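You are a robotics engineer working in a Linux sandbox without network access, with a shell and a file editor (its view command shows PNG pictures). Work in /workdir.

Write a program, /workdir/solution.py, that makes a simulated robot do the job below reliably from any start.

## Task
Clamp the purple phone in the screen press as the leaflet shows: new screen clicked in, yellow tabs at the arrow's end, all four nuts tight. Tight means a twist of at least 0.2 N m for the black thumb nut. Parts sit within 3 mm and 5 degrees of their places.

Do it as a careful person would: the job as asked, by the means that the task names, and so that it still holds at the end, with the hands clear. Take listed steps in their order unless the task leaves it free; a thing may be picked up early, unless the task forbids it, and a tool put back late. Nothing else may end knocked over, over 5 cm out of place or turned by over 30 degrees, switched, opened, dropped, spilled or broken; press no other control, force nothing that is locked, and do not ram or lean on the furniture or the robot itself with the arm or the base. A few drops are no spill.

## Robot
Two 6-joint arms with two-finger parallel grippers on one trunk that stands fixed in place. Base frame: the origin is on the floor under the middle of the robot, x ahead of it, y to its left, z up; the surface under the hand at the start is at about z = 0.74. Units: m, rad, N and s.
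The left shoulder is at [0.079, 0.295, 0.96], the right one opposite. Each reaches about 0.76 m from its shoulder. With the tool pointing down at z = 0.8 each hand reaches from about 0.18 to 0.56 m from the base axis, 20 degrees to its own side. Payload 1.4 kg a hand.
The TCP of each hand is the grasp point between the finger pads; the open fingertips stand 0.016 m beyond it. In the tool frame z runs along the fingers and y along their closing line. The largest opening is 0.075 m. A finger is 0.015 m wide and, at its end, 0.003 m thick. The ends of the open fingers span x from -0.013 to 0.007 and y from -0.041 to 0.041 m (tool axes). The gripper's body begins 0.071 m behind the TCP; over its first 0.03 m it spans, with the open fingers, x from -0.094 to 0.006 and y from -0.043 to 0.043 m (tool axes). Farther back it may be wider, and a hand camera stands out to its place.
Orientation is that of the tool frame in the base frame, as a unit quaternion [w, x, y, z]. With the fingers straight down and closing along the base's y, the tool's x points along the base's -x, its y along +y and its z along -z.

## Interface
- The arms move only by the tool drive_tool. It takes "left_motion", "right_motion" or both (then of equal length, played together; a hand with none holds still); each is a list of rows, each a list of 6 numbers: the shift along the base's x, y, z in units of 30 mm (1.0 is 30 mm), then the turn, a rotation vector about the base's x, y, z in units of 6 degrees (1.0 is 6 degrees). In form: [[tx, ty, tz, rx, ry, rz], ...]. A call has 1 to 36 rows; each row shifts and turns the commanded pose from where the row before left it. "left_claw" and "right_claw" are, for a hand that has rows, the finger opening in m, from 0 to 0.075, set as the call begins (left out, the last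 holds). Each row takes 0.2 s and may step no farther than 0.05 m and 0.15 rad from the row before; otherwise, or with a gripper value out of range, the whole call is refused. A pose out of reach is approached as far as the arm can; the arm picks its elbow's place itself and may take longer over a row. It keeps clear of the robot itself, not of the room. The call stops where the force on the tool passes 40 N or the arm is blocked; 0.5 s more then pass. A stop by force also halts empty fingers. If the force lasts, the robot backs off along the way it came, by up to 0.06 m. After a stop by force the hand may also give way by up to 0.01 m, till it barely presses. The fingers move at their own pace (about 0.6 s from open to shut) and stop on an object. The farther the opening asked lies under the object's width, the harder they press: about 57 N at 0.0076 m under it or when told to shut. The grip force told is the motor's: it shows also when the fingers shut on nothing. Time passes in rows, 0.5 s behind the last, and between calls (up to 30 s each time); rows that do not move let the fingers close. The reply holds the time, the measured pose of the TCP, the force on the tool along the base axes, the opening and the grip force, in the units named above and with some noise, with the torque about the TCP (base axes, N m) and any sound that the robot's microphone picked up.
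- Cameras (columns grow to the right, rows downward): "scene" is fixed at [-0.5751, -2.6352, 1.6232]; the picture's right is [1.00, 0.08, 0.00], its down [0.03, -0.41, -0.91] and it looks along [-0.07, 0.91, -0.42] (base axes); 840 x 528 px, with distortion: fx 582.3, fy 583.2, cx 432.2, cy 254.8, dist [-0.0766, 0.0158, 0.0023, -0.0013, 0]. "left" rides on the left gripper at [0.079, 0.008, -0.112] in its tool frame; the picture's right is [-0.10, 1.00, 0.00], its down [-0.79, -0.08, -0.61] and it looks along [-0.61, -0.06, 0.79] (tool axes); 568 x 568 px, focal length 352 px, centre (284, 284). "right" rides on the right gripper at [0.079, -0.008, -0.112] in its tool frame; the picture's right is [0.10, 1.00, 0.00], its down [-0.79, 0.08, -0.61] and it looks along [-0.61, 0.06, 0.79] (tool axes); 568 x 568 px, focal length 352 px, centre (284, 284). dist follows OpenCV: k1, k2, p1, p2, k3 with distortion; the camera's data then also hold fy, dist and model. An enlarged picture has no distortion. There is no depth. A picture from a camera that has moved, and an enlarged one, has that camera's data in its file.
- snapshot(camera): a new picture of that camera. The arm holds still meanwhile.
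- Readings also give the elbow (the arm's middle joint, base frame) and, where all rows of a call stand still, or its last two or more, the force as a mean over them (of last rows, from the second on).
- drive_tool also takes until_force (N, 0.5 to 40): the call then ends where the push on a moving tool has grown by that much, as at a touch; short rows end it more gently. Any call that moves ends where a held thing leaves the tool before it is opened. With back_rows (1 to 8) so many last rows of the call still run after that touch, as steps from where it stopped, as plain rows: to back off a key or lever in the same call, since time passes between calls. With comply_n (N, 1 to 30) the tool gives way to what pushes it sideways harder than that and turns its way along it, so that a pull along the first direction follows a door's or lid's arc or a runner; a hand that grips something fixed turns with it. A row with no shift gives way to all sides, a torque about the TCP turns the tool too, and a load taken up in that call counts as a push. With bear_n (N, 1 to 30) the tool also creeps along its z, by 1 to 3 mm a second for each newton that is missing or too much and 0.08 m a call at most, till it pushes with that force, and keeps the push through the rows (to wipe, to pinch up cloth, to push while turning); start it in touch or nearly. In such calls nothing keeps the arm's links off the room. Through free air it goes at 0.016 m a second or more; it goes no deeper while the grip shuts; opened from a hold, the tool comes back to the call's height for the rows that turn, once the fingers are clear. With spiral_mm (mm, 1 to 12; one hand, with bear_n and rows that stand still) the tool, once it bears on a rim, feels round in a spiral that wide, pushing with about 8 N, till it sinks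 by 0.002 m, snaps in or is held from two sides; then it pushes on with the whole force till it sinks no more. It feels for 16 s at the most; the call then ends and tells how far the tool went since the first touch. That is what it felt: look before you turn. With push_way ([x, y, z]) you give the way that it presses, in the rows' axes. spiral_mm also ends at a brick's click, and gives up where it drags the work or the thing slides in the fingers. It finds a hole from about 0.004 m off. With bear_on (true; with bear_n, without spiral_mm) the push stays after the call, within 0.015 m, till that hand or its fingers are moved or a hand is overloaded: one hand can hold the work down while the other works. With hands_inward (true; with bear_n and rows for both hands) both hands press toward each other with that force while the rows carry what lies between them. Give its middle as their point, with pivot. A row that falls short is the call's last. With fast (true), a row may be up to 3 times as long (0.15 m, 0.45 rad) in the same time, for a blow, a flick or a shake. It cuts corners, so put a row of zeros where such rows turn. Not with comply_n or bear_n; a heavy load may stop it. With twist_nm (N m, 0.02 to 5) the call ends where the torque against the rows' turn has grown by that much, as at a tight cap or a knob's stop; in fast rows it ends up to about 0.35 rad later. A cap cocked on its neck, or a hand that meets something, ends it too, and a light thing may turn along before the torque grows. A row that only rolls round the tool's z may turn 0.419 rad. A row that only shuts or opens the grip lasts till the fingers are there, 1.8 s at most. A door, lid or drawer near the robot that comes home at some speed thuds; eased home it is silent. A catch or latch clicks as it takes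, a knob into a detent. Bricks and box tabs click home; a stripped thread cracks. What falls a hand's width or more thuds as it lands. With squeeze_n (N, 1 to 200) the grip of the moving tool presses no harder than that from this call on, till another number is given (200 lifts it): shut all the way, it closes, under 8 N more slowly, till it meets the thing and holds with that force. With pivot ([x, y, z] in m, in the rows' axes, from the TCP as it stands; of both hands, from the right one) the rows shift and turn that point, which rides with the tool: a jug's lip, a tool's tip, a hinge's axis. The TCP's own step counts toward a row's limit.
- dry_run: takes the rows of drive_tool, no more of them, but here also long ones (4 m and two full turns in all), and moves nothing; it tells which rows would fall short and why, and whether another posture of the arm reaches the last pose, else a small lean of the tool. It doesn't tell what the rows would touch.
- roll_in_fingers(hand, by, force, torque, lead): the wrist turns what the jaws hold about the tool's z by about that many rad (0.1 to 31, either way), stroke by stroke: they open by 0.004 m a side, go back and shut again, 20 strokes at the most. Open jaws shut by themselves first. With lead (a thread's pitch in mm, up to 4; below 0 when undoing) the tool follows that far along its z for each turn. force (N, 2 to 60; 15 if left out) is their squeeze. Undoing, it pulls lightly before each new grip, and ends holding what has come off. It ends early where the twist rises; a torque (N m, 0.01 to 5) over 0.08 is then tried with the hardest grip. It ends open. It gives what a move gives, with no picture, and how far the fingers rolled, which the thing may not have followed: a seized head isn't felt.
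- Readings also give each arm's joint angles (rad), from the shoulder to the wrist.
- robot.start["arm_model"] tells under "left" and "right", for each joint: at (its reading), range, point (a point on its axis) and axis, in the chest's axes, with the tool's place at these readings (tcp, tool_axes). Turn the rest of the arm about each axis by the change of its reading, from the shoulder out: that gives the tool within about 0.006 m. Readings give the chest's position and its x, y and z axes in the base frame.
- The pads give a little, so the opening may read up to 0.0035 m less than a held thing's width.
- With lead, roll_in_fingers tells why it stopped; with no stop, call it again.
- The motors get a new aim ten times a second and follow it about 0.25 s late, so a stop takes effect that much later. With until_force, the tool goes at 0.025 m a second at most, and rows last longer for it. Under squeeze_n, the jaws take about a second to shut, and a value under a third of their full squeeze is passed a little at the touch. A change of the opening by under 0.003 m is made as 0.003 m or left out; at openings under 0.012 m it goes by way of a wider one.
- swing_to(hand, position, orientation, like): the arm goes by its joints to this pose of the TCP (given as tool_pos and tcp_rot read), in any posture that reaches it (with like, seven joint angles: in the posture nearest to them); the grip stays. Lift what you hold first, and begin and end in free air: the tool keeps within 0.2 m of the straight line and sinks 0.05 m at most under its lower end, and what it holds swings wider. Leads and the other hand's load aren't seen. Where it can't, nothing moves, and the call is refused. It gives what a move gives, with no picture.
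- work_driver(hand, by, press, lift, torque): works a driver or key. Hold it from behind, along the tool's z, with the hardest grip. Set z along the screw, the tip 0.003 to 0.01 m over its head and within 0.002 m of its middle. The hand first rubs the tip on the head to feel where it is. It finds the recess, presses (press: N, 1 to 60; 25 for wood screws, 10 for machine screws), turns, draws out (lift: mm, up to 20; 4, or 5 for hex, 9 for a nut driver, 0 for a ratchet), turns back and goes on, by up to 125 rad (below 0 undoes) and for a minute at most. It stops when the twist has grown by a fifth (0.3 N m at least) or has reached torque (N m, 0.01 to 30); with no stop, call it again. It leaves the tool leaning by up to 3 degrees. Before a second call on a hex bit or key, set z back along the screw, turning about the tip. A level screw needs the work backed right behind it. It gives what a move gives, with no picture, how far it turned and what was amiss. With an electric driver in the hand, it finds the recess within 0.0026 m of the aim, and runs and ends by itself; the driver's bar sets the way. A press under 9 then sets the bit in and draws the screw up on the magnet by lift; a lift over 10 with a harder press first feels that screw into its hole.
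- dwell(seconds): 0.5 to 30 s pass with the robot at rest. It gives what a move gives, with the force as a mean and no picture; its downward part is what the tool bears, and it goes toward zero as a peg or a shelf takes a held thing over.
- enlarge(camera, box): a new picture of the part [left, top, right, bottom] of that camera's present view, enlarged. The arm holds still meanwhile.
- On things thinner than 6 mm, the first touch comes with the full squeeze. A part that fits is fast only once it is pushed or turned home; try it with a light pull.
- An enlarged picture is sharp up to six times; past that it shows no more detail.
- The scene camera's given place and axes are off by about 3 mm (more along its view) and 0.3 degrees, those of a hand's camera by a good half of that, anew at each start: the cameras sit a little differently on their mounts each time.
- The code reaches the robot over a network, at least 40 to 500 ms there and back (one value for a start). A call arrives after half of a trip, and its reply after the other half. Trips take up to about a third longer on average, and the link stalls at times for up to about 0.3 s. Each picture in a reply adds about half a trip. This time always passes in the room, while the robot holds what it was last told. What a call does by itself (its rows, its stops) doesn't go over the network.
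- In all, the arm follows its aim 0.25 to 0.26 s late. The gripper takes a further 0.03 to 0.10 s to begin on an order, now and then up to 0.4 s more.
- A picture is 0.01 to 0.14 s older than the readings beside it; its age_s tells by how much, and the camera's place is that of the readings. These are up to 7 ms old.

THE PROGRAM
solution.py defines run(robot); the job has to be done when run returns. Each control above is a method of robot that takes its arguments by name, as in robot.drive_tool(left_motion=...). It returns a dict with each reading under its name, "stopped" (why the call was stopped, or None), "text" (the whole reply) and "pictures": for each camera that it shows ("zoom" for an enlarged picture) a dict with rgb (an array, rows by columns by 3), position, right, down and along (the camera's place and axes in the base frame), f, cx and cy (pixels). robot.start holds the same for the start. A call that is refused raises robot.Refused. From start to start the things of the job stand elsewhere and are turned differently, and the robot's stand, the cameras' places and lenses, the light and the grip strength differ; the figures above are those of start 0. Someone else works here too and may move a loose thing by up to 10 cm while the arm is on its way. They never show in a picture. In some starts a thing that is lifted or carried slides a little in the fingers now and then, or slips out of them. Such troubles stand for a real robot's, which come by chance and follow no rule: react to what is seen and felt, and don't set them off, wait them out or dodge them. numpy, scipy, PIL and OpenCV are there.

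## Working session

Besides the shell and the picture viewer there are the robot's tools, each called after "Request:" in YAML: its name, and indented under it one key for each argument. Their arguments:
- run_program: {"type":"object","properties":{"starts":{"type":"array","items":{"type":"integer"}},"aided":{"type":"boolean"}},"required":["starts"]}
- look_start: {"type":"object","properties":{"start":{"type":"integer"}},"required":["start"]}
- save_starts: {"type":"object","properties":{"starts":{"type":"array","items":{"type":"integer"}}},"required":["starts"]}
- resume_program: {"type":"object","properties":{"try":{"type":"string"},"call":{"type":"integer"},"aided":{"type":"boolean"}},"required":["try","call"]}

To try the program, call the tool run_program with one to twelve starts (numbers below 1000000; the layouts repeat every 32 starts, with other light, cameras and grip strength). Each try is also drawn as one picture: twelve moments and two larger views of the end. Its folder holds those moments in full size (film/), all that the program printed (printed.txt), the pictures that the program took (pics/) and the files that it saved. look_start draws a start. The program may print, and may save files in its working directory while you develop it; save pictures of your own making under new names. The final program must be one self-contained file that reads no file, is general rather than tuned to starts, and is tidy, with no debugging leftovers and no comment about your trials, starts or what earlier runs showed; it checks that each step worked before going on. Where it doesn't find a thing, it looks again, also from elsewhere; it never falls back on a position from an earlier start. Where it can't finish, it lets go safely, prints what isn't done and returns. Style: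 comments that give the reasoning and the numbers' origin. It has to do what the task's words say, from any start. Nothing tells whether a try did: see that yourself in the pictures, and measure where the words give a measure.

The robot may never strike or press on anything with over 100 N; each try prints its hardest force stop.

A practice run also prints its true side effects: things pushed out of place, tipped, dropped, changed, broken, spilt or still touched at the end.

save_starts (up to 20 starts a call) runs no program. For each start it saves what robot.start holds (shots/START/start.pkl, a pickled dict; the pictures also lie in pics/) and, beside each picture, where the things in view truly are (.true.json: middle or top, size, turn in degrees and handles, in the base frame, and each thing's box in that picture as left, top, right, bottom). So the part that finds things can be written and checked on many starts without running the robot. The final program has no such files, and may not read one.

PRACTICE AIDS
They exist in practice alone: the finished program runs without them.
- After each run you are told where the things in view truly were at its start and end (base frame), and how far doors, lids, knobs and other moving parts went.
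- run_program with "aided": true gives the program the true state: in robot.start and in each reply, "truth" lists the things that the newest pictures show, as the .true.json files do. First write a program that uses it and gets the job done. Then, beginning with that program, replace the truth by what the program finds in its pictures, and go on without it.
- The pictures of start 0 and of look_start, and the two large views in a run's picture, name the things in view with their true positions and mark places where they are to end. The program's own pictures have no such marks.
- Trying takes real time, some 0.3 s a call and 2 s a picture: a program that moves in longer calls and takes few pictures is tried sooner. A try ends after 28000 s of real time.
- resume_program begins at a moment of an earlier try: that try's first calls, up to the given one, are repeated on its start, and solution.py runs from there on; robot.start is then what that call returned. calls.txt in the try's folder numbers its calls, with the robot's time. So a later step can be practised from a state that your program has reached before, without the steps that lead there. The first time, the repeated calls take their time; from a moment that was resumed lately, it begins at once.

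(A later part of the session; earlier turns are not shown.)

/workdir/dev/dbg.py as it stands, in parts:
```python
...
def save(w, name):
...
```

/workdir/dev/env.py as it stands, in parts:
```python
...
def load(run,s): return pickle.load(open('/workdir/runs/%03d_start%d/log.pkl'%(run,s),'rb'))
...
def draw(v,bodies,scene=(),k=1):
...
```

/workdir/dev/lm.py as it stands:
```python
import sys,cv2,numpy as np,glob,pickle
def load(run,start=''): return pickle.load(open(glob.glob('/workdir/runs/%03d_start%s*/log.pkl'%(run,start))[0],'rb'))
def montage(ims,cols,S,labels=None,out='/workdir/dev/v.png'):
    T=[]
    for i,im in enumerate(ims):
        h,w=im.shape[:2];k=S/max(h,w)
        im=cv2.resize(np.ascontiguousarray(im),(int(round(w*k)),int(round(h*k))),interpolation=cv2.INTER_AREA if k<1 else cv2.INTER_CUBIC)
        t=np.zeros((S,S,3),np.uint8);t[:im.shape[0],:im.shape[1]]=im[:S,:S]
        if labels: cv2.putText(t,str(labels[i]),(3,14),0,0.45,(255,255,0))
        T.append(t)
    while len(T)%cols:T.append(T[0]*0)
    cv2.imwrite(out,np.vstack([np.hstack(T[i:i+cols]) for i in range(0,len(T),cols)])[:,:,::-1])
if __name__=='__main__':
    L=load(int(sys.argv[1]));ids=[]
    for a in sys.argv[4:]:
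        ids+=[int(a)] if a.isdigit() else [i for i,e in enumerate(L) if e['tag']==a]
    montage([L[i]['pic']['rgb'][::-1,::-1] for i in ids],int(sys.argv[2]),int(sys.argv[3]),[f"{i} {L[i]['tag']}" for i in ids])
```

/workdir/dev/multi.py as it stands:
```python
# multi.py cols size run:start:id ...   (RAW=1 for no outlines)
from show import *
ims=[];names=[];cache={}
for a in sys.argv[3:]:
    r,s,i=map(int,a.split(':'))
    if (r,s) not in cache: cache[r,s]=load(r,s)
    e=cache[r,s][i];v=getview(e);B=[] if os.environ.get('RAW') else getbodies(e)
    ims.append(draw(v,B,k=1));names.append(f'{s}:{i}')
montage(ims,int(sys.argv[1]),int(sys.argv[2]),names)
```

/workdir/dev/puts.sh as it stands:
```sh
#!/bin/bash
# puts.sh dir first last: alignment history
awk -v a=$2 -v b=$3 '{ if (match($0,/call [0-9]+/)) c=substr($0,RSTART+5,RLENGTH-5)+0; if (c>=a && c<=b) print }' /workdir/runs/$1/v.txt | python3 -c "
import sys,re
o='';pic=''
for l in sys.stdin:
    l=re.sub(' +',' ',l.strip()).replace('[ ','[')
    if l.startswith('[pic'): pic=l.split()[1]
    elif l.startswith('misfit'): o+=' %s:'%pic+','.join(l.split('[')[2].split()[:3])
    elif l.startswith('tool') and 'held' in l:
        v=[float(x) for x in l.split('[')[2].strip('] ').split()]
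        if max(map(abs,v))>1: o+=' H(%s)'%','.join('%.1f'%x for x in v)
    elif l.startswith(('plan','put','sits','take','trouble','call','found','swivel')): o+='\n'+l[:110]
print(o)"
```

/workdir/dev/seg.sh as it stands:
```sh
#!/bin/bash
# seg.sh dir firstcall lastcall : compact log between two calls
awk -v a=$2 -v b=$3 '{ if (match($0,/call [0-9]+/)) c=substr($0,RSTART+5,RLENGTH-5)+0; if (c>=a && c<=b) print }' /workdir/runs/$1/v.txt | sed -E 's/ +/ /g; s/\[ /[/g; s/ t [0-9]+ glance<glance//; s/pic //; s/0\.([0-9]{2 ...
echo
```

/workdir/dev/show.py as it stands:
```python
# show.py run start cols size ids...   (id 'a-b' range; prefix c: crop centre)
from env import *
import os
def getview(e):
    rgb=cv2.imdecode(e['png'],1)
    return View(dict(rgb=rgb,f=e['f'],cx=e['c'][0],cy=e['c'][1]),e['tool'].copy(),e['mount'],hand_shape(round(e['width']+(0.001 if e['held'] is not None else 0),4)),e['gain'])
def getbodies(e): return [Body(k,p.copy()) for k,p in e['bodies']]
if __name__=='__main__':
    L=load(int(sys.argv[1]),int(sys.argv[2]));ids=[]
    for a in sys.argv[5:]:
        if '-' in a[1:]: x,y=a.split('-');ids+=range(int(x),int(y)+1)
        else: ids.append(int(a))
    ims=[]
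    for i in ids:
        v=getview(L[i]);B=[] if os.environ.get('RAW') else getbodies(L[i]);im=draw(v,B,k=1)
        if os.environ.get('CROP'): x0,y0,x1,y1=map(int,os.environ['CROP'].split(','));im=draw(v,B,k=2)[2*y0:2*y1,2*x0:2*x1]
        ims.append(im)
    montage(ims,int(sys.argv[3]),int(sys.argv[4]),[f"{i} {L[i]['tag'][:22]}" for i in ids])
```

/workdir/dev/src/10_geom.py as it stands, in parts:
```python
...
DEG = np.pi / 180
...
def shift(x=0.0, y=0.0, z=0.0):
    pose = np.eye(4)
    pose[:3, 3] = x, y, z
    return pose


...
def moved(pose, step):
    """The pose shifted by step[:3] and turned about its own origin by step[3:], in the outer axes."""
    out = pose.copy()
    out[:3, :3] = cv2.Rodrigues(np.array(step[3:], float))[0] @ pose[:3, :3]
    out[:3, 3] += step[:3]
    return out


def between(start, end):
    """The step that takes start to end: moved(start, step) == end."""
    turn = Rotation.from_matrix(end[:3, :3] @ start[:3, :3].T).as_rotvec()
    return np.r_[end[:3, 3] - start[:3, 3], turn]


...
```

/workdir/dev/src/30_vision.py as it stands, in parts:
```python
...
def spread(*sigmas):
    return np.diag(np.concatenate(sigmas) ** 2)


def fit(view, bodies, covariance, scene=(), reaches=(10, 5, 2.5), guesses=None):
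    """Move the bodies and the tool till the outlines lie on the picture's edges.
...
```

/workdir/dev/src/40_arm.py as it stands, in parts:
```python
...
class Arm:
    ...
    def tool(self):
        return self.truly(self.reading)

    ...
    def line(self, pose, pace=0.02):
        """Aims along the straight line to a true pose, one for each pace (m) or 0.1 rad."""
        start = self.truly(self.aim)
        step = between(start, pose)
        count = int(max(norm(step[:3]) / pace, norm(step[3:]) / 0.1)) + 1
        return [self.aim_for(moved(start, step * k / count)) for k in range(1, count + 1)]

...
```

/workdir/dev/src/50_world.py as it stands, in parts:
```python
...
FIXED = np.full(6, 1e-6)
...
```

Request:
run_program:
  starts: [10,21]

```text
start 10: the program ran to its end; ended at 192 s after 136 calls; force stops 0; side effects: none; picture: runs/030_start10/film.png
truly, at the start (base frame, m): screen press base middle [0.445, 0.276, 0.775], turned -23.0 degrees; purple phone middle [0.298, 0.569, 0.756], turned -82.0 degrees; yellow cushion pad middle [0.477, 0.593, 0.756], turned -82.0 degrees; pressure plate middle [0.505, 0.027, 0.757], turned -92.0 degrees; blue end stop middle [0.28, 0.337, 0.753], turned 33.0 degrees; red clamp bar middle [0.43, 0.029, 0.757], turned -92.0 degrees; blue end stop middle [0.289, 0.197, 0.753], turned 1.0 degrees; red clamp bar middle [0.375, 0.031, 0.757], turned -92.0 degrees; new black screen middle [0.387, 0.581, 0.753], turned -82.0 degrees; black thumb nut middle [0.305, 0.119, 0.753], turned -92.0 degrees; black thumb nut middle [0.228, 0.111, 0.748], turned 176.0 degrees; black thumb nut middle [0.235, -0.001, 0.748], turned -123.0 degrees; black thumb nut middle [0.236, -0.091, 0.748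], turned 169.0 degrees; clamp rest middle [0.415, 0.03, 0.746], turned -92.0 degrees; leaflet middle [0.7, 0.295, 0.873], turned -91.0 degrees
truly, at the end (base frame, m): screen press base middle [0.445, 0.276, 0.775], turned -23.0 degrees; purple phone middle [0.298, 0.569, 0.756], turned -82.0 degrees; yellow cushion pad middle [0.477, 0.593, 0.756], turned -82.0 degrees; pressure plate middle [0.505, 0.027, 0.757], turned -92.0 degrees; blue end stop middle [0.28, 0.337, 0.753], turned 33.0 degrees; red clamp bar middle [0.43, 0.029, 0.757], turned -92.0 degrees; blue end stop middle [0.289, 0.197, 0.753], turned 1.0 degrees; red clamp bar middle [0.375, 0.031, 0.757], turned -92.0 degrees; new black screen middle [0.387, 0.581, 0.753], turned -82.0 degrees; black thumb nut middle [0.305, 0.119, 0.753], turned -92.0 degrees; black thumb nut middle [0.228, 0.111, 0.748], turned 176.0 degrees; black thumb nut middle [0.235, -0.001, 0.748], turned -123.0 degrees; black thumb nut middle [0.236, -0.091, 0.748], turned 169.0 degrees; clamp rest middle [0.415, 0.03, 0.746], turned -92.0 degrees; leaflet middle [0.7, 0.295, 0.873], turned -91.0 degrees; knurled thumb screw middle [0.408, -0.585, 0.783], turned -90.0 degrees
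time_s: 191.4
left_tool_pos: [0.4193, 0.2502, 0.8801]
left_tcp_rot: [0.0, 0.0, 1.0, 0.001]
left_force: [-2.6, 0.6, -1.3]
left_ft_torque: [-0.03, 0.01, -0.01]
left_grip_width: 0.075
left_finger_force: 0.1
left_joint angles: [0.124, 0.569, 0.0, 1.491, 1.082, 1.573, 0.124]
left_elbow: [0.2211, 0.2799, 1.1822]
right_tool_pos: [0.269, -0.4296, 0.9803]
right_tcp_rot: [0.048, 0.2, 0.979, -0.013]
right_force: [-0.9, -1.0, -0.3]
right_ft_torque: [0.01, 0.01, 0.0]
right_grip_width: 0.075
right_finger_force: 0.0
right_joint angles: [-0.536, -0.026, 0.0, 1.838, 1.23, 1.564, -0.133]
right_elbow: [0.0711, -0.3069, 1.2239]
left joints allow a turn about the tool's z of: [2.269, -1.92]
chest position: [0.0001, 0.0001, 0.9601]
chest axes: [[1.0, 0.0, 0.0], [0.0, 1.0, 0.0], [0.0, 0.0, 1.0]]
head pan, tilt: [0.581, 1.131]

start 21: the program ran to its end; ended at 141 s after 136 calls; force stops 0; side effects: none; picture: runs/030_start21/film.png
truly, at the start (base frame, m): screen press base middle [0.556, 0.233, 0.775], turned 107.0 degrees; purple phone middle [0.457, 0.514, 0.756], turned -84.0 degrees; yellow cushion pad middle [0.635, 0.534, 0.756], turned -84.0 degrees; pressure plate middle [0.648, -0.044, 0.757], turned -88.0 degrees; blue end stop middle [0.415, 0.259, 0.753], turned -106.0 degrees; red clamp bar middle [0.573, -0.046, 0.757], turned -88.0 degrees; blue end stop middle [0.412, 0.141, 0.753], turned -77.0 degrees; red clamp bar middle [0.518, -0.048, 0.757], turned -88.0 degrees; new black screen middle [0.546, 0.524, 0.753], turned -84.0 degrees; black thumb nut middle [0.383, 0.073, 0.748], turned -146.0 degrees; black thumb nut middle [0.436, 0.044, 0.753], turned 126.0 degrees; black thumb nut middle [0.459, -0.078, 0.753], turned -88.0 degrees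; black thumb nut middle [0.428, -0.15, 0.753], turned 117.0 degrees; screw stand middle [0.638, -0.49, 0.746], turned -90.0 degrees; yellow rear shell middle [0.558, -0.69, 0.771], turned -90.0 degrees; clamp rest middle [0.558, -0.047, 0.746], turned -88.0 degrees
truly, at the end (base frame, m): screen press base middle [0.556, 0.233, 0.775], turned 107.0 degrees; purple phone middle [0.457, 0.514, 0.756], turned -84.0 degrees; yellow cushion pad middle [0.635, 0.534, 0.756], turned -84.0 degrees; pressure plate middle [0.648, -0.044, 0.757], turned -88.0 degrees; blue end stop middle [0.415, 0.259, 0.753], turned -106.0 degrees; red clamp bar middle [0.573, -0.046, 0.757], turned -88.0 degrees; blue end stop middle [0.412, 0.141, 0.753], turned -77.0 degrees; red clamp bar middle [0.518, -0.048, 0.757], turned -88.0 degrees; new black screen middle [0.546, 0.524, 0.753], turned -84.0 degrees; black thumb nut middle [0.383, 0.073, 0.748], turned -146.0 degrees; black thumb nut middle [0.436, 0.044, 0.753], turned 126.0 degrees; black thumb nut middle [0.459, -0.078, 0.753], turned -88.0 degrees; phone rest middle [0.546, 0.524, 0.746], turned -84.0 degrees; clamp rest middle [0.558, -0.047, 0.746], turned -88.0 degrees; knurled thumb screw middle [0.558, -0.635, 0.783], turned -90.0 degrees; leaflet middle [0.848, 0.238, 0.873], turned -99.0 degrees
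time_s: 140.8
left_tool_pos: [0.4191, 0.2507, 0.8794]
left_tcp_rot: [-0.001, -0.001, 1.0, 0.001]
left_force: [-3.1, 0.1, -1.0]
left_ft_torque: [-0.04, 0.01, -0.05]
left_grip_width: 0.075
left_finger_force: 0.0
left_joint angles: [0.122, 0.569, 0.0, 1.492, 1.082, 1.573, 0.124]
left_elbow: [0.221, 0.28, 1.1819]
right_tool_pos: [0.2706, -0.4297, 0.9798]
right_tcp_rot: [0.048, 0.197, 0.979, -0.01]
right_force: [-1.0, -0.2, -0.3]
right_ft_torque: [-0.02, 0.0, -0.01]
right_grip_width: 0.075
right_finger_force: 0.1
right_joint angles: [-0.536, -0.017, 0.0, 1.831, 1.23, 1.559, -0.138]
right_elbow: [0.0729, -0.3081, 1.2241]
left joints allow a turn about the tool's z of: [2.269, -1.92]
chest position: [-0.0, -0.0, 0.9601]
chest axes: [[1.0, 0.0, 0.0], [0.0, 1.0, 0.0], [0.0, 0.0, 1.0]]
```

```bash
cd /workdir/dev; cat > t25.py <<'EOF'
from env import *
from PIL import Image, ImageDraw
im=Image.new('RGB',(1500,900),'white');D=ImageDraw.Draw(im)
cols=['black','red','blue','green','orange','magenta']
for r,(s,pi) in enumerate(((10,0),(10,1),(21,0),(21,1))):
    O=pickle.load(open(f'../runs/030_start{s}/fr.pkl','rb'))
    for c,name in enumerate(('all','sh','el')):
        E=[o for o in O if o['pi']==pi and o['name']==name]
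        Q=np.cumsum([o['dq'] for o in E],0)*([1,1,-1,1,1,1] if name=='all' else 1);A=np.cumsum([o['st'] for o in E])
        X=lambda k:20+c*500+k*21;Y=lambda v:r*225+150-v*130
        D.line([(X(k),Y(a)) for k,a in enumerate(A)],fill='grey',width=1);D.text((X(0),r*225+5),f'{s} p{pi} {name}',fill='black')
        for j in range(6): D.line([(X(k),Y(a)) for k,a in enumerate(Q[:,j])],fill=cols[j],width=2)
im.save('v.png')
EOF
python3 t25.py
```

```text
(no output)
```

View /workdir/dev/v.png

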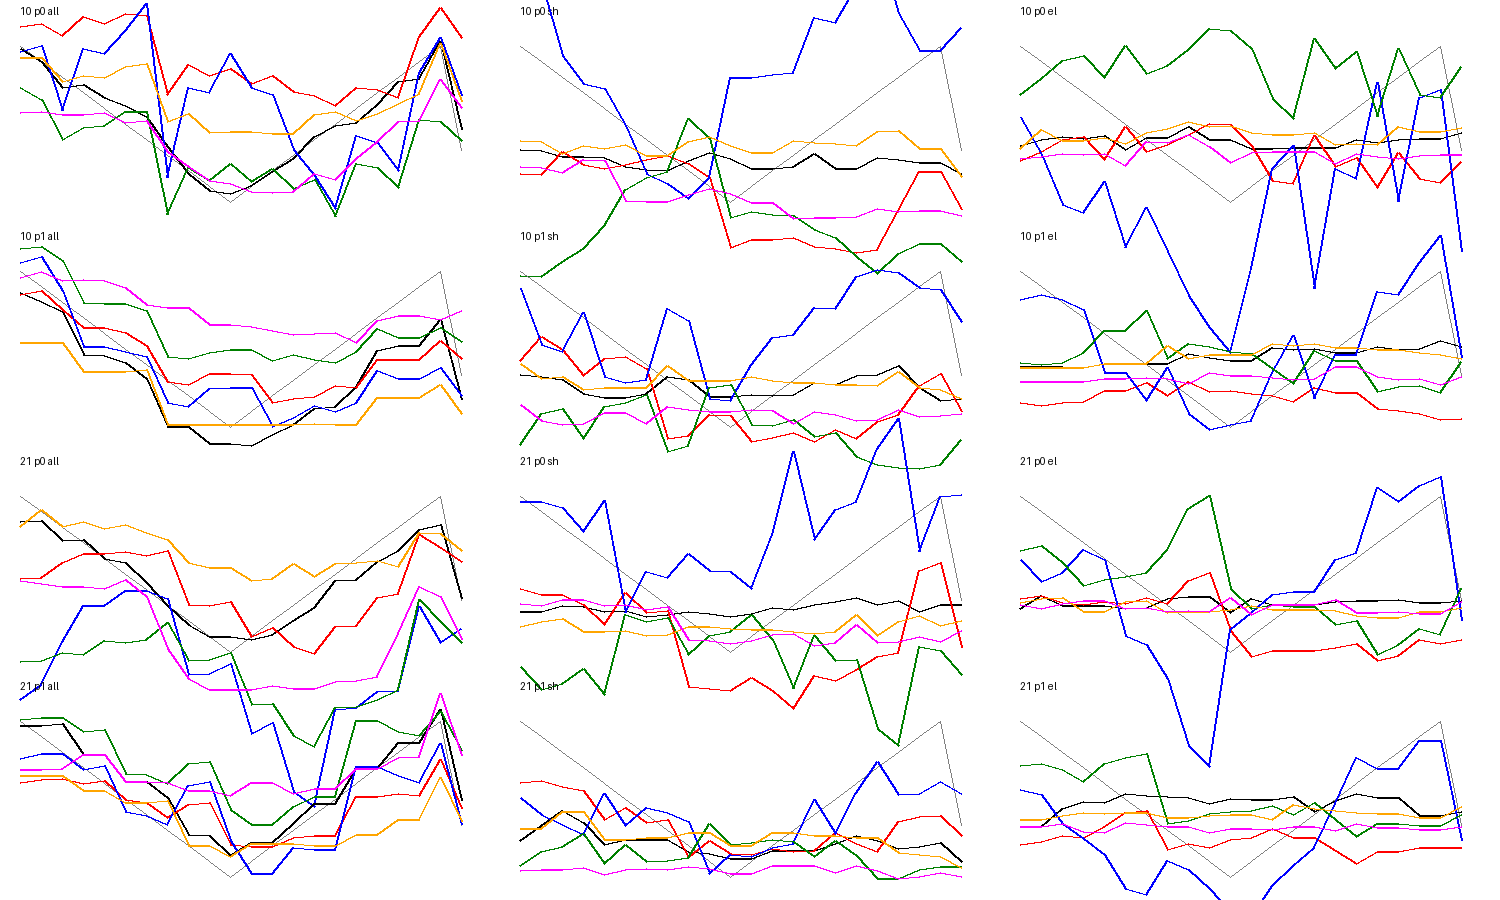

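```bash
cd /workdir/dev; sed -i "s/Q=np.cumsum(\[o\['dq'\] for o in E\],0)/Q=np.array([o['J'] for o in E])[:,[0,1,3,4,5,6]]\/DEG;Q=(Q-Q[0])/; s/A=np.cumsum(\[o\['st'\] for o in E\])/A=np.cumsum([o['st'] for o in E])-.8/; s/r\*225+150-v\*130/r*225+50-v*130/" t25.py; python3 t25.py; python3 - <<'EOF'
import pickle
O=pickle.load(open('/workdir/runs/030_start21/fr.pkl','rb'));print(O[3]['J'],O[3]['F'])
L=pickle.load(open('/workdir/runs/028_start21/log.pkl','rb'));R=L[20]['reply'];print({k:v for k,v in R.items() if k.startswith('left')})
EOF
```

```text
[0.276, 0.899, 0.0, 0.949, 0.862, 1.607, 0.073] [-6.5, 1.5, -0.7]
{'left_tool_pos': [0.5743, 0.1613, 0.7994], 'left_tcp_rot': [0.161, -0.127, 0.978, 0.039], 'left_force': [-6.6, 1.6, -0.7], 'left_ft_torque': [-0.02, 0.03, -0.01], 'left_grip_width': 0.0211, 'left_finger_force': 30.5, 'left_joint angles': [0.284, 1.103, 0.0, 0.855, 0.915, 1.77, 0.515], 'left_elbow': [0.305, 0.2281, 1.079], "left joints allow a turn about the tool's z of": [2.618, -1.571]}
```

View /workdir/dev/v.png

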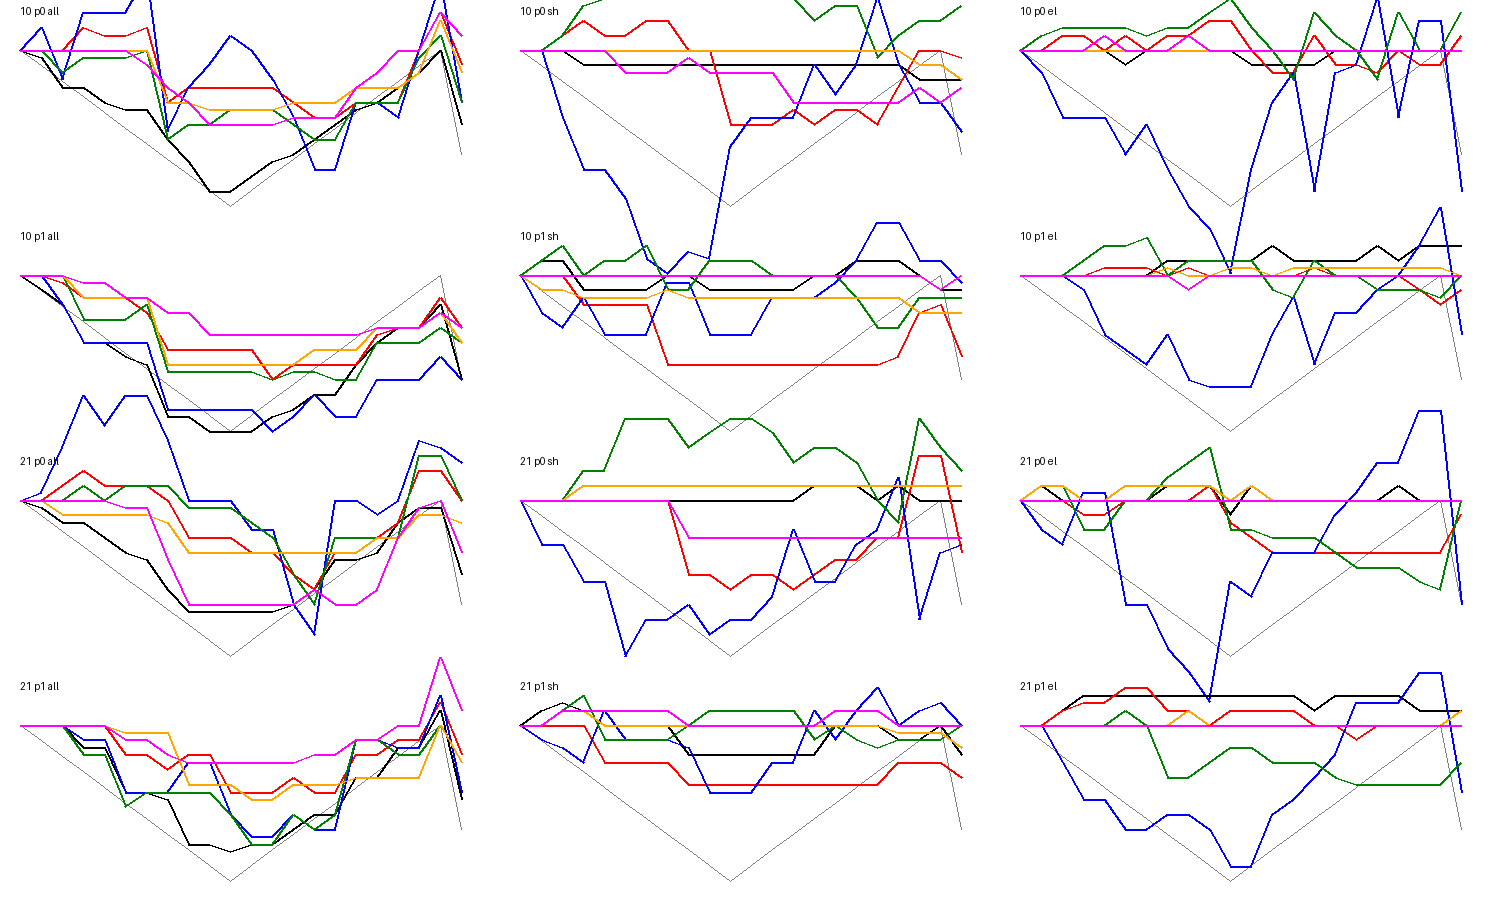

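```bash
cd /workdir/dev; ./puts.sh 028_start10 263 490; ./seg.sh 028_start2 50 80 260; ./puts.sh 028_start24 124 267
```

```text
 80:1.2,-0.1,0.3
sits plate True 0.99
plan bar left 0.0 yaw 180 pitch -0 lean 0 tip [0. 0. 1.5] to [494.5 260.7 788.6]
take bar True 85:1.1,-0.3,0. 86:0.7,0.4,-0.1 87:0.1,-0.,0.4 H(-1.7,-0.0,0.5,0.0,0.5,0.2) 88:0.6,-0.9,6.6 90:0.6,0.6,0.5 91:1.1,-0.7,0.7 92:0.2,-0.4,-0.1 H(-0.9,-0.1,-2.7,-0.0,-1.8,-0.1) 93:1.1,1.4,19.5 95:0.5,-0.7,-0. 96:-0.7,0.8,-0.5 97:1.8,-1.1,1.4 98:0.2,-0.3,0. 99:-0.1,-0.9,2.
put True 100:0.1,-0.7,-0.1
sits bar True 0.91
plan bar left 0.0 yaw 180 pitch -0 lean 0 tip [0. 0. 1.5] to [427.7 289.1 788.6] H(-0.6,-0.0,-1.2,-0.0,0.2,-0.1)
take bar True H(-1.8,-0.1,0.9,-0.0,0.4,0.2) 105:-0.6,-2.1,-0.8 106:1.4,0.5,0.3 107:-0.1,0.7,-0.1 108:0.1,-0.2,-0.4 H(-1.3,-0.1,-3.6,0.1,-1.3,0.1) 109:0.9,1.1,18.9 111:-0.2,0.7,-0.2 112:1.5,1.1,0.6 113:-0.3,1.2,0.8 114:1.4,0.9,0.5 115:1.7,-0.6,0.4 115:1.7,-0.6,0.4 117:0.6,0.7,-0.4 118:-0.2,0.3,-0.2 H(-1.1,0.1,-8.1,0.0,-1.2,-0.0) 119:0.9,0.7,19.7
put False 121:0.,0.3,-0.3 122:-0.6,2.,4.8 124:-0.6,1.,-1.6 125:-0.1,1.9,5.3 127:-0.6,1.2,-0.8 128:-0.2,1.4,5.4
put False
plan bar left 0.0 yaw 180 pitch -0 lean 0 tip [0. 0. 1.5] to [427.9 289.4 788.5]
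take bar True 133:-0.1,0.7,-0.4 134:0.7,-0.7,-0.5 135:-0.2,-1.,-1. 136:0.6,-0.5,0. 137:0.4,0.4,-1.6 H(-0.3,0.0,0.8,0.0,-3.1,-0.1) 138:0.7,1.3,1. 140:1.1,-0.3,0.5 141:0.2,0.2,-0. H(0.2,0.0,0.2,-0.0,-4.0,-0.0) 142:-0.4,0.7,2.6 144:-0.2,1.4,0.1 145:-0.5,0.1,0.1 146:0.3,0.4,0.5 147:0.1,-0.1,1.7
put True 148:-0.,-0.4,-0.1
sits bar True 0.85
plan nut left 0.0 yaw -0 pitch -0 lean 0 tip [-2. 0. 4.8] to [512.8 303.4 803.8]
 [18 call 50]; tool [-0.6 0.6 -0.5 0.1 0.1 0. ] base:.91 held .99 [0.6 -0.1 -0.6 0.1 0.1 -0. ]; take stop True
[19 call 54]; tool [-1.6 -0.8 -0.3 0.2 0.1 -0.1] base:.91 held .95 [-1. -0. 3.7 -0. -3.7 -0.1]; settle left [0.3 -1.2 -0.2 0.1 -0. 0.1] F [7.5 -4.1 -1.6]
[20 call 58]; tool [-3. -2.5 -2.1 0.2 0.4 -0. ] base:.65 held .78 [-0. -0. -0. 0. -0. -0.]; misfit stop [4.9 -2. ] [-4. -2.8 -2.2 0.3 0.3 0.2]; settle left [2.8 -1.4 -0.6 -0.3 -0.7 -0.1] F [4.5 -3. -3.6]
[21 call 62]; tool [-1.5 -1.4 -1.3 0.1 0.2 -0. ] base:.67 held .89 [-0. -0. -0. 0. -0. -0.]; misfit stop [2.8 -1.6] [1. -2.6 -2. -0.2 -0.6 -0.1]; settle left [4.8 -1.9 -2.4 -0.5 -1.1 0.1] F [6.4 -3.2 -0.9]
[22 call 66]; tool [-1. -1.2 -1. 0.1 0. -0.1] base:.62 held .96 [-0. -0. -0. 0. -0. -0.]; misfit stop [5. -2.8] [3.8 -3.1 -3.5 -0.4 -1.1 0.1]; call 67 drive_tool  in row 11 (left hand): the force on the tool passed its limit at 40 N (the reading []; settle lef
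[23 call 71]; tool [-0.2 2.3 0.2 0.2 0.1 0.1] base:.94 held .84 [-0. -0.7 -1.8 1.6 0.9 -1. ]; settle left [2. -1.6 2.7 -0.2 -0.4 -0.2] F [-8.5 3.8 -0.7]
[24 call 75]; tool [1.4 1.2 1.6 0. -0.3 0.1] base:.91 held .88 [-0. -0. -0. 0. 0. -0.]; misfit stop [3.7 4.7] [3.6 -0.1 4.2 -0.2 -0.7 -0.1]; settle left [1.8 -1.7 2.3 -0.2 -0.5 -0. ] F [-8.3 4. -0.2]
[25 call 79]; tool [0.8 1.1 0.9 0. -0.1 0.1] base:.93 held .88 [-0. -0. -0. 0. 0. -0.]; misfit stop [2.9 3.6] [2.9 -0.3 3.2 -0.2 -0.6 0.1]; settle left [-0.4 0.4 -1.1 0.1 0.1 0. ] F [7.8 -4.7 -1.9]; 

 42:-0.,0.1,-0.1
sits phone True 0.94
plan screen left 2.6 yaw -0 pitch -0 lean 0 tip [-5. 0. -0.7] skew to [511.7 148.8 771.6]
take screen True 47:-0.1,1.1,-1. 48:0.,-0.3,0. 49:1.3,1.,1.5 H(1.2,0.6,-3.3,0.3,-2.5,1.4) 50:-0.2,1.,1.7 H(0.4,-0.2,-0.9,0.2,-3.6,0.1) 51:-0.1,0.4,0.7 H(0.3,0.4,0.0,-0.1,-3.6,-0.5) 52:0.2,-0.6,1.1 H(-0.4,-0.7,2.7,-1.0,1.8,0.5)
put False 56:-0.4,-0.4,-1. 57:0.5,0.5,1.8
put True
plan screen left 2.2 yaw -0 pitch -0 lean 0 tip [-5. 0. -0.7] to [510.7 149.5 771.5]
take screen True 62:1.3,-0.7,0.4 63:0.6,0.,0.7 64:-0.3,1.,-0.3 65:-1.9,0.6,-2.5 66:1.2,-0.5,1.3 66:1.2,-0.5,1.3 67:-0.1,-0.1,0.5 H(0.1,0.1,-3.4,0.2,-2.7,-0.3) 68:0.9,1.1,5.2 H(0.0,-0.1,3.3,0.0,3.1,0.3) 70:0.,0.1,0.4 71:-0.5,0.2,-0.6 72:0.1,0.5,0.6 H(-0.0,-0.1,-3.0,0.3,-3.2,0.0) 73:0.8,-0.5,3.4 H(0.0,0.1,3.0,-0.1,3.3,-0.0) 75:-0.5,-0.3,-0.6 76:0.2,-0.1,0.4 77:-0.6,-0.5,-0.5 H(-0.2,0.7,-2.9,-0.1,-3.5,-0.9) 78:-0.4,0.9,2.1 79:0.3,0.,0.4 80:0.3,-0.,3.2
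put True 81:-0.6,0.1,0.
sits screen True 1.0
```

```bash
cd /workdir/dev; python3 multi.py 3 500 28:2:19 28:2:21 28:2:22 28:10:92 28:10:93 28:10:119 28:24:67 28:24:68 28:24:73
```

```text
(no output)
```

View /workdir/dev/v.png

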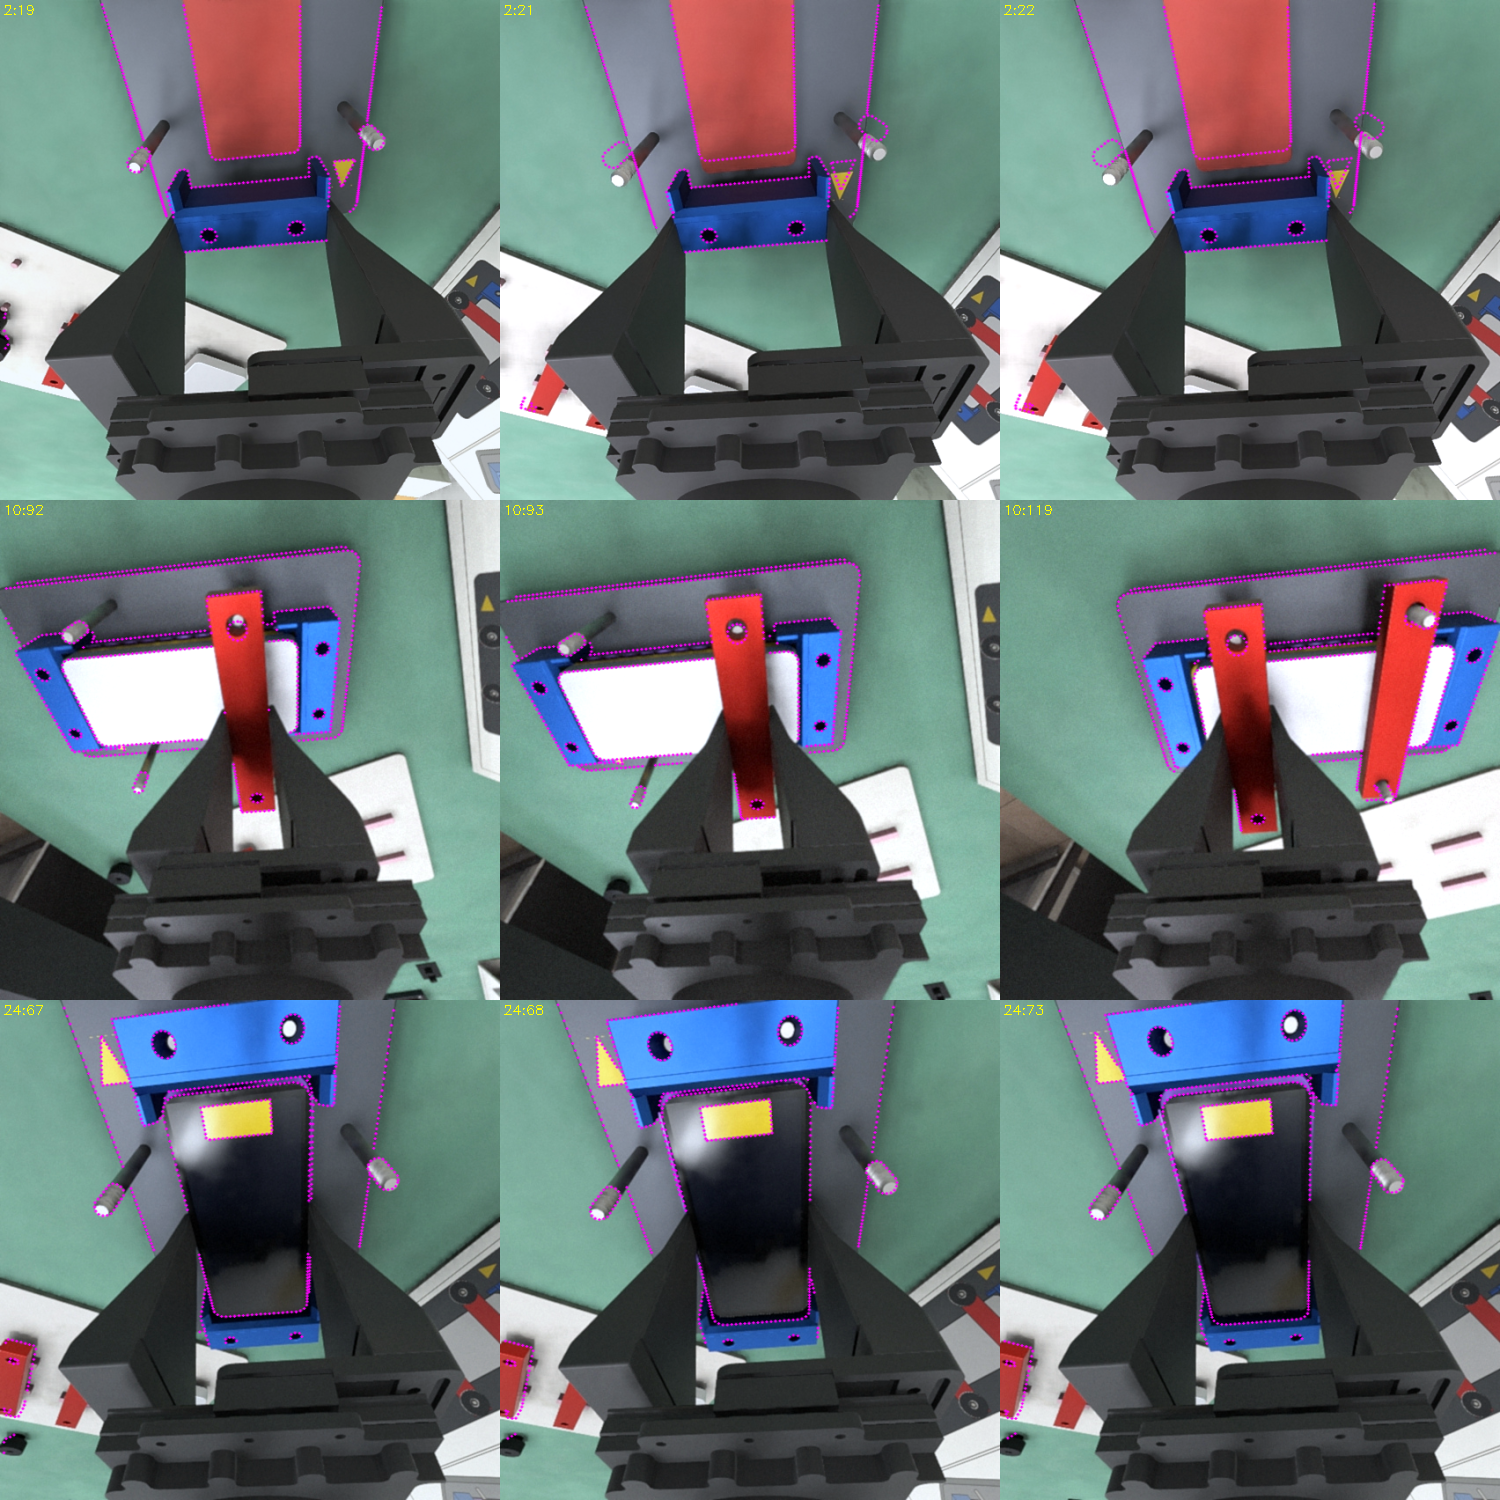

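```bash
cd /workdir/dev; ./seg.sh 028_start2 280 300 280; ./seg.sh 028_start21 290 308 280; cat > t26.py <<'EOF'
from show import *
L=load(28,2);e=L[20];v=getview(e);B=getbodies(e)
e0=L[19];B0=getbodies(e0)
base=[b for b in B if b.kind=='base'][0];b0=[b for b in B0 if b.kind=='base'][0]
print(between(b0.pose,base.pose)*[1e3,1e3,1e3,57,57,57])
im1=draw(v,B,k=2)
v.tool=moved(v.tool,np.r_[.003,.0025,.0021,-.2*DEG,-.4*DEG,0]);im0=draw(v,[b0],k=2)
montage([im0[:620],im1[:620]],2,760,['prior','post'])
EOF
python3 t26.py
```

```text
 [83 call 282]; tool [-0.2 -0.3 0.4 0. -0. -0. ] stop:.66 stop:.92 base:.82 held .75 [-1. 0. 0.6 -0.2 0.3 -0. ]; misfit screen [1.7 -0.2] [-0.2 -1.6 -0.6 0.3 -0.1 -0.1]; misfit screen [1.7 -0.2] [-0.2 -1.6 -0.6 0.3 -0.1 -0.1]
[84 call 286]; tool [-0. -0.3 0.8 0. -0.1 -0.1] stop:.74 base:.90 phone:.72 held .87 [-0.6 0.2 1.4 0.1 -1.2 0.3]; settle left [0.7 -0.2 0.7 0.1 -0. -0.1] F [1.3 -1.2 0.1]
[85 call 290]; tool [-0. -0. 0.5 0. -0. 0. ] stop:.82 stop:1.00 base:.90 held .82 [0. 0. 0. 0. 0. -0.]; misfit screen [0.6 1.3] [0.5 -0.2 1.2 0.1 -0.1 0. ]; settle left [0.2 -0.1 -0. -0.1 0.2 -0.1] F [1.5 -1.3 -0.1]
[86 call 292]; tool [-0. -0.1 -0. 0. -0. -0. ] stop:.77 stop:.93 base:.88 held .64 [0. -0. 0. 0. 0. -0.]; misfit screen [0.5 0.1] [0.1 -0.3 -0.1 -0. 0.2 -0.1]
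[87 call 294]; tool [0.3 0.1 0.4 0. -0.1 -0. ] stop:.86 base:.82 phone:.80 held .76 [0.4 -0.1 -1. 0.2 0.9 0.1]; misfit screen [0.2 2.3] [0. 0.2 1.6 0.5 0.4 -0.1]; put True; grip left 0.0611 -> 0.0615 0.0 F [1.2 -1. -0.3]
[88 call 297]; tool [-0. 0. -0.3 0. 0. 0. ] screen:1.00 stop:.91 stop:.97 base:.90 phone:.84; misfit screen [1.4 0.1] [0.3 -1.3 0.1 -0. -0. -0.2]; sits screen True 1.0; == saved screen at call 297
[89 call 299]; tool [-0. 1.2 -0.2 0.1 0.1 0.2] stop:.82 stop:.81 base:.82 phone:.78; trouble 299 lost sight of the base; grip left 0.0636 -> 0.0635 0.0 F [-1.1 0.4 -0.1]; 

 [83 call 290]; tool [0.3 -0.2 0.4 -0.1 -0.1 0. ] phone:.92 base:.83 stop:.94 stop:.71 held .48 [0. 0. 0. 0. 0. 0.]; misfit screen [0.4 1.3] [0.1 0. 1.2 0. -0. 0.3]
[84 call 292]; tool [0.4 -0. 0.3 -0. -0.1 0. ] phone:.56 base:.82 stop:.71 held .47 [0. 0. 0. 0. 0. 0.]; misfit screen [0.3 2. ] [0.1 -0.2 1.6 -0.3 0. 0.1]; put True; grip left 0.0611 -> 0.0592 0.1 F [-0.6 0.4 3.3]
[85 call 295]; tool [0.4 0.3 0.1 0. -0.1 0. ] phone:.65 base:.78 stop:.98 stop:.87; sits screen False .31; plan screen left 0.4 yaw -0 pitch -0 lean 0 tip [-5. 0. -0.7] to [563.3 225.6 771.8]
[86 call 297]; tool [0.7 0.5 1.1 -0.1 -0.2 0.1] phone:.59 screen:.51 base:.88 stop:1.00 stop:.74; settle left [1.1 -0.4 1. 0.1 -0.2 0.1] F [-5.8 0. -0.6]
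[87 call 301]; tool [0.9 -0.5 0.9 0.1 -0.2 -0. ] phone:.60 screen:.58 base:.82 stop:1.00 stop:.85; settle left [0.5 -0.3 0.1 -0.1 -0. 0. ] F [2.2 -1. 0.6]; grip left 0.0 -> 0.0 0.1 F [-5.9 0.7 -1.2]; grip left 0.0681 -> 0.0679 0.0 F [-2.1 0.2 -2. ]; trouble 307 lost sight of the 

[ 1.26 -0.73  0.03 -0.01 -0.   -0.18]
```

View /workdir/dev/v.png

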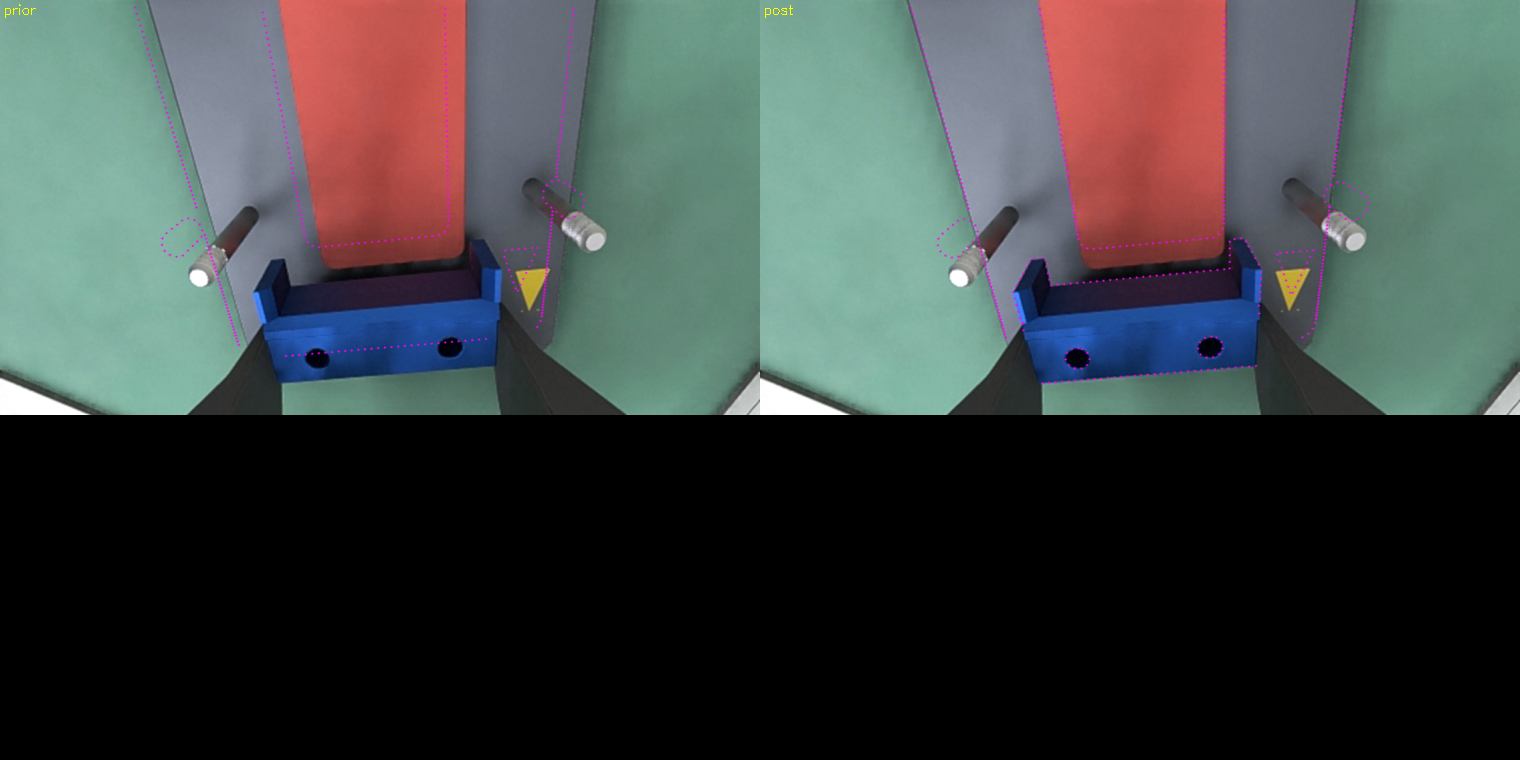

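```bash
cd /workdir/dev; cat > t26.py <<'EOF'
from show import *
L=load(28,2)
b0=[b for b in getbodies(L[19]) if b.kind=='base'][0]
def reading(e):
    R=e['reply'];h=e['hand'];w,x,y,z=R[h+'_tcp_rot'];P=shift(*R[h+'_tool_pos']);P[:3,:3]=Rotation.from_quat([x,y,z,w]).as_matrix();return P
for i in list(range(19,34)):
    e=L[i];v=getview(e);B=getbodies(e);base=[b for b in B if b.kind=='base'][0];drift=between(b0.pose,base.pose)
    base.pose=b0.pose.copy();t=v.tool.copy()
    fit(v,[base],spread(FIXED,np.full(3,.01),np.full(3,2*DEG)),B,(30,20,12,6,3,2.5))
    J=e['reply']['left_joint angles']
    print(i,e['call'],'sup %.2f'%base.support,'true-read',between(reading(e),v.tool)*[1e3,1e3,1e3,57.3,57.3,57.3],'base',(drift*[1e3,1e3,1e3,57,57,57])[[0,1,5]],'z',round(v.tool[2,3]*1e3),np.array(J)[[0,1,3,4,5,6]])
EOF
python3 t26.py
```

```text
19 54 sup 0.92 true-read [-13.78  18.36  -2.9    3.32   3.63  -0.13] base [0. 0. 0.] z 811 [ 0.44  1.11  0.79  1.17  1.55 -0.68]
20 58 sup 0.93 true-read [-19.55  22.41  -4.06   3.3    3.64   0.02] base [ 1.26 -0.73 -0.18] z 799 [ 0.46  1.27  0.52  1.32  1.59 -0.66]
21 62 sup 0.91 true-read [-19.57  22.28  -4.42   3.29   3.43   0.07] base [ 1.94 -1.03 -0.24] z 800 [ 0.45  1.27  0.51  1.31  1.59 -0.67]
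22 66 sup 0.91 true-read [-20.07  22.    -4.58   3.28   3.17   0.09] base [ 2.52 -1.22 -0.27] z 798 [ 0.45  1.28  0.49  1.31  1.59 -0.67]
23 71 sup 0.93 true-read [-16.99  19.51  -4.08   3.46   3.73  -0.1 ] base [ 2.79 -1.88 -0.09] z 817 [ 0.44  1.18  0.62  1.26  1.59 -0.67]
24 75 sup 0.92 true-read [-15.18  19.99  -2.55   3.36   3.35   0.01] base [ 2.85 -2.38 -0.08] z 804 [ 0.45  1.2   0.64  1.23  1.6  -0.69]
25 79 sup 0.93 true-read [-15.02  20.28  -2.52   3.29   3.38   0.08] base [ 2.94 -2.78 -0.11] z 803 [ 0.46  1.21  0.64  1.23  1.6  -0.68]
26 83 sup 0.93 true-read [-15.56  19.71  -3.43   3.45   3.64  -0.01] base [ 2.99 -2.93 -0.14] z 798 [ 0.46  1.21  0.65  1.22  1.6  -0.68]
27 87 sup 0.92 true-read [-15.23  20.19  -2.72   3.4    3.52   0.01] base [ 2.99 -3.25 -0.15] z 799 [ 0.46  1.21  0.64  1.23  1.6  -0.68]
28 91 sup 0.91 true-read [-15.36  20.91  -3.37   3.41   3.64   0.13] base [ 3.01 -3.57 -0.23] z 799 [ 0.46  1.21  0.64  1.23  1.6  -0.68]
29 93 sup 0.91 true-read [-15.28  20.59  -2.53   3.4    3.59   0.06] base [ 3.08 -3.64 -0.22] z 789 [ 0.46  1.22  0.66  1.2   1.6  -0.68]
30 97 sup 0.94 true-read [-18.49  20.59  -2.82   3.33   3.39   0.04] base [ 3.75 -3.9  -0.2 ] z 819 [ 0.46  1.21  0.56  1.3   1.6  -0.68]
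31 100 sup 0.92 true-read [-15.9   20.77  -3.12   3.31   3.47  -0.02] base [ 3.42 -4.13 -0.18] z 800 [ 0.46  1.22  0.62  1.24  1.6  -0.68]
32 104 sup 0.93 true-read [-15.78  21.35  -3.08   3.36   3.48   0.16] base [ 3.47 -4.4  -0.27] z 799 [ 0.46  1.22  0.62  1.24  1.6  -0.68]
33 108 sup 0.92 true-read [-15.89  20.88  -3.94   3.28   3.68   0.01] base [ 3.42 -4.5  -0.25] z 799 [ 0.46  1.22  0.63  1.24  1.6  -0.68]
```

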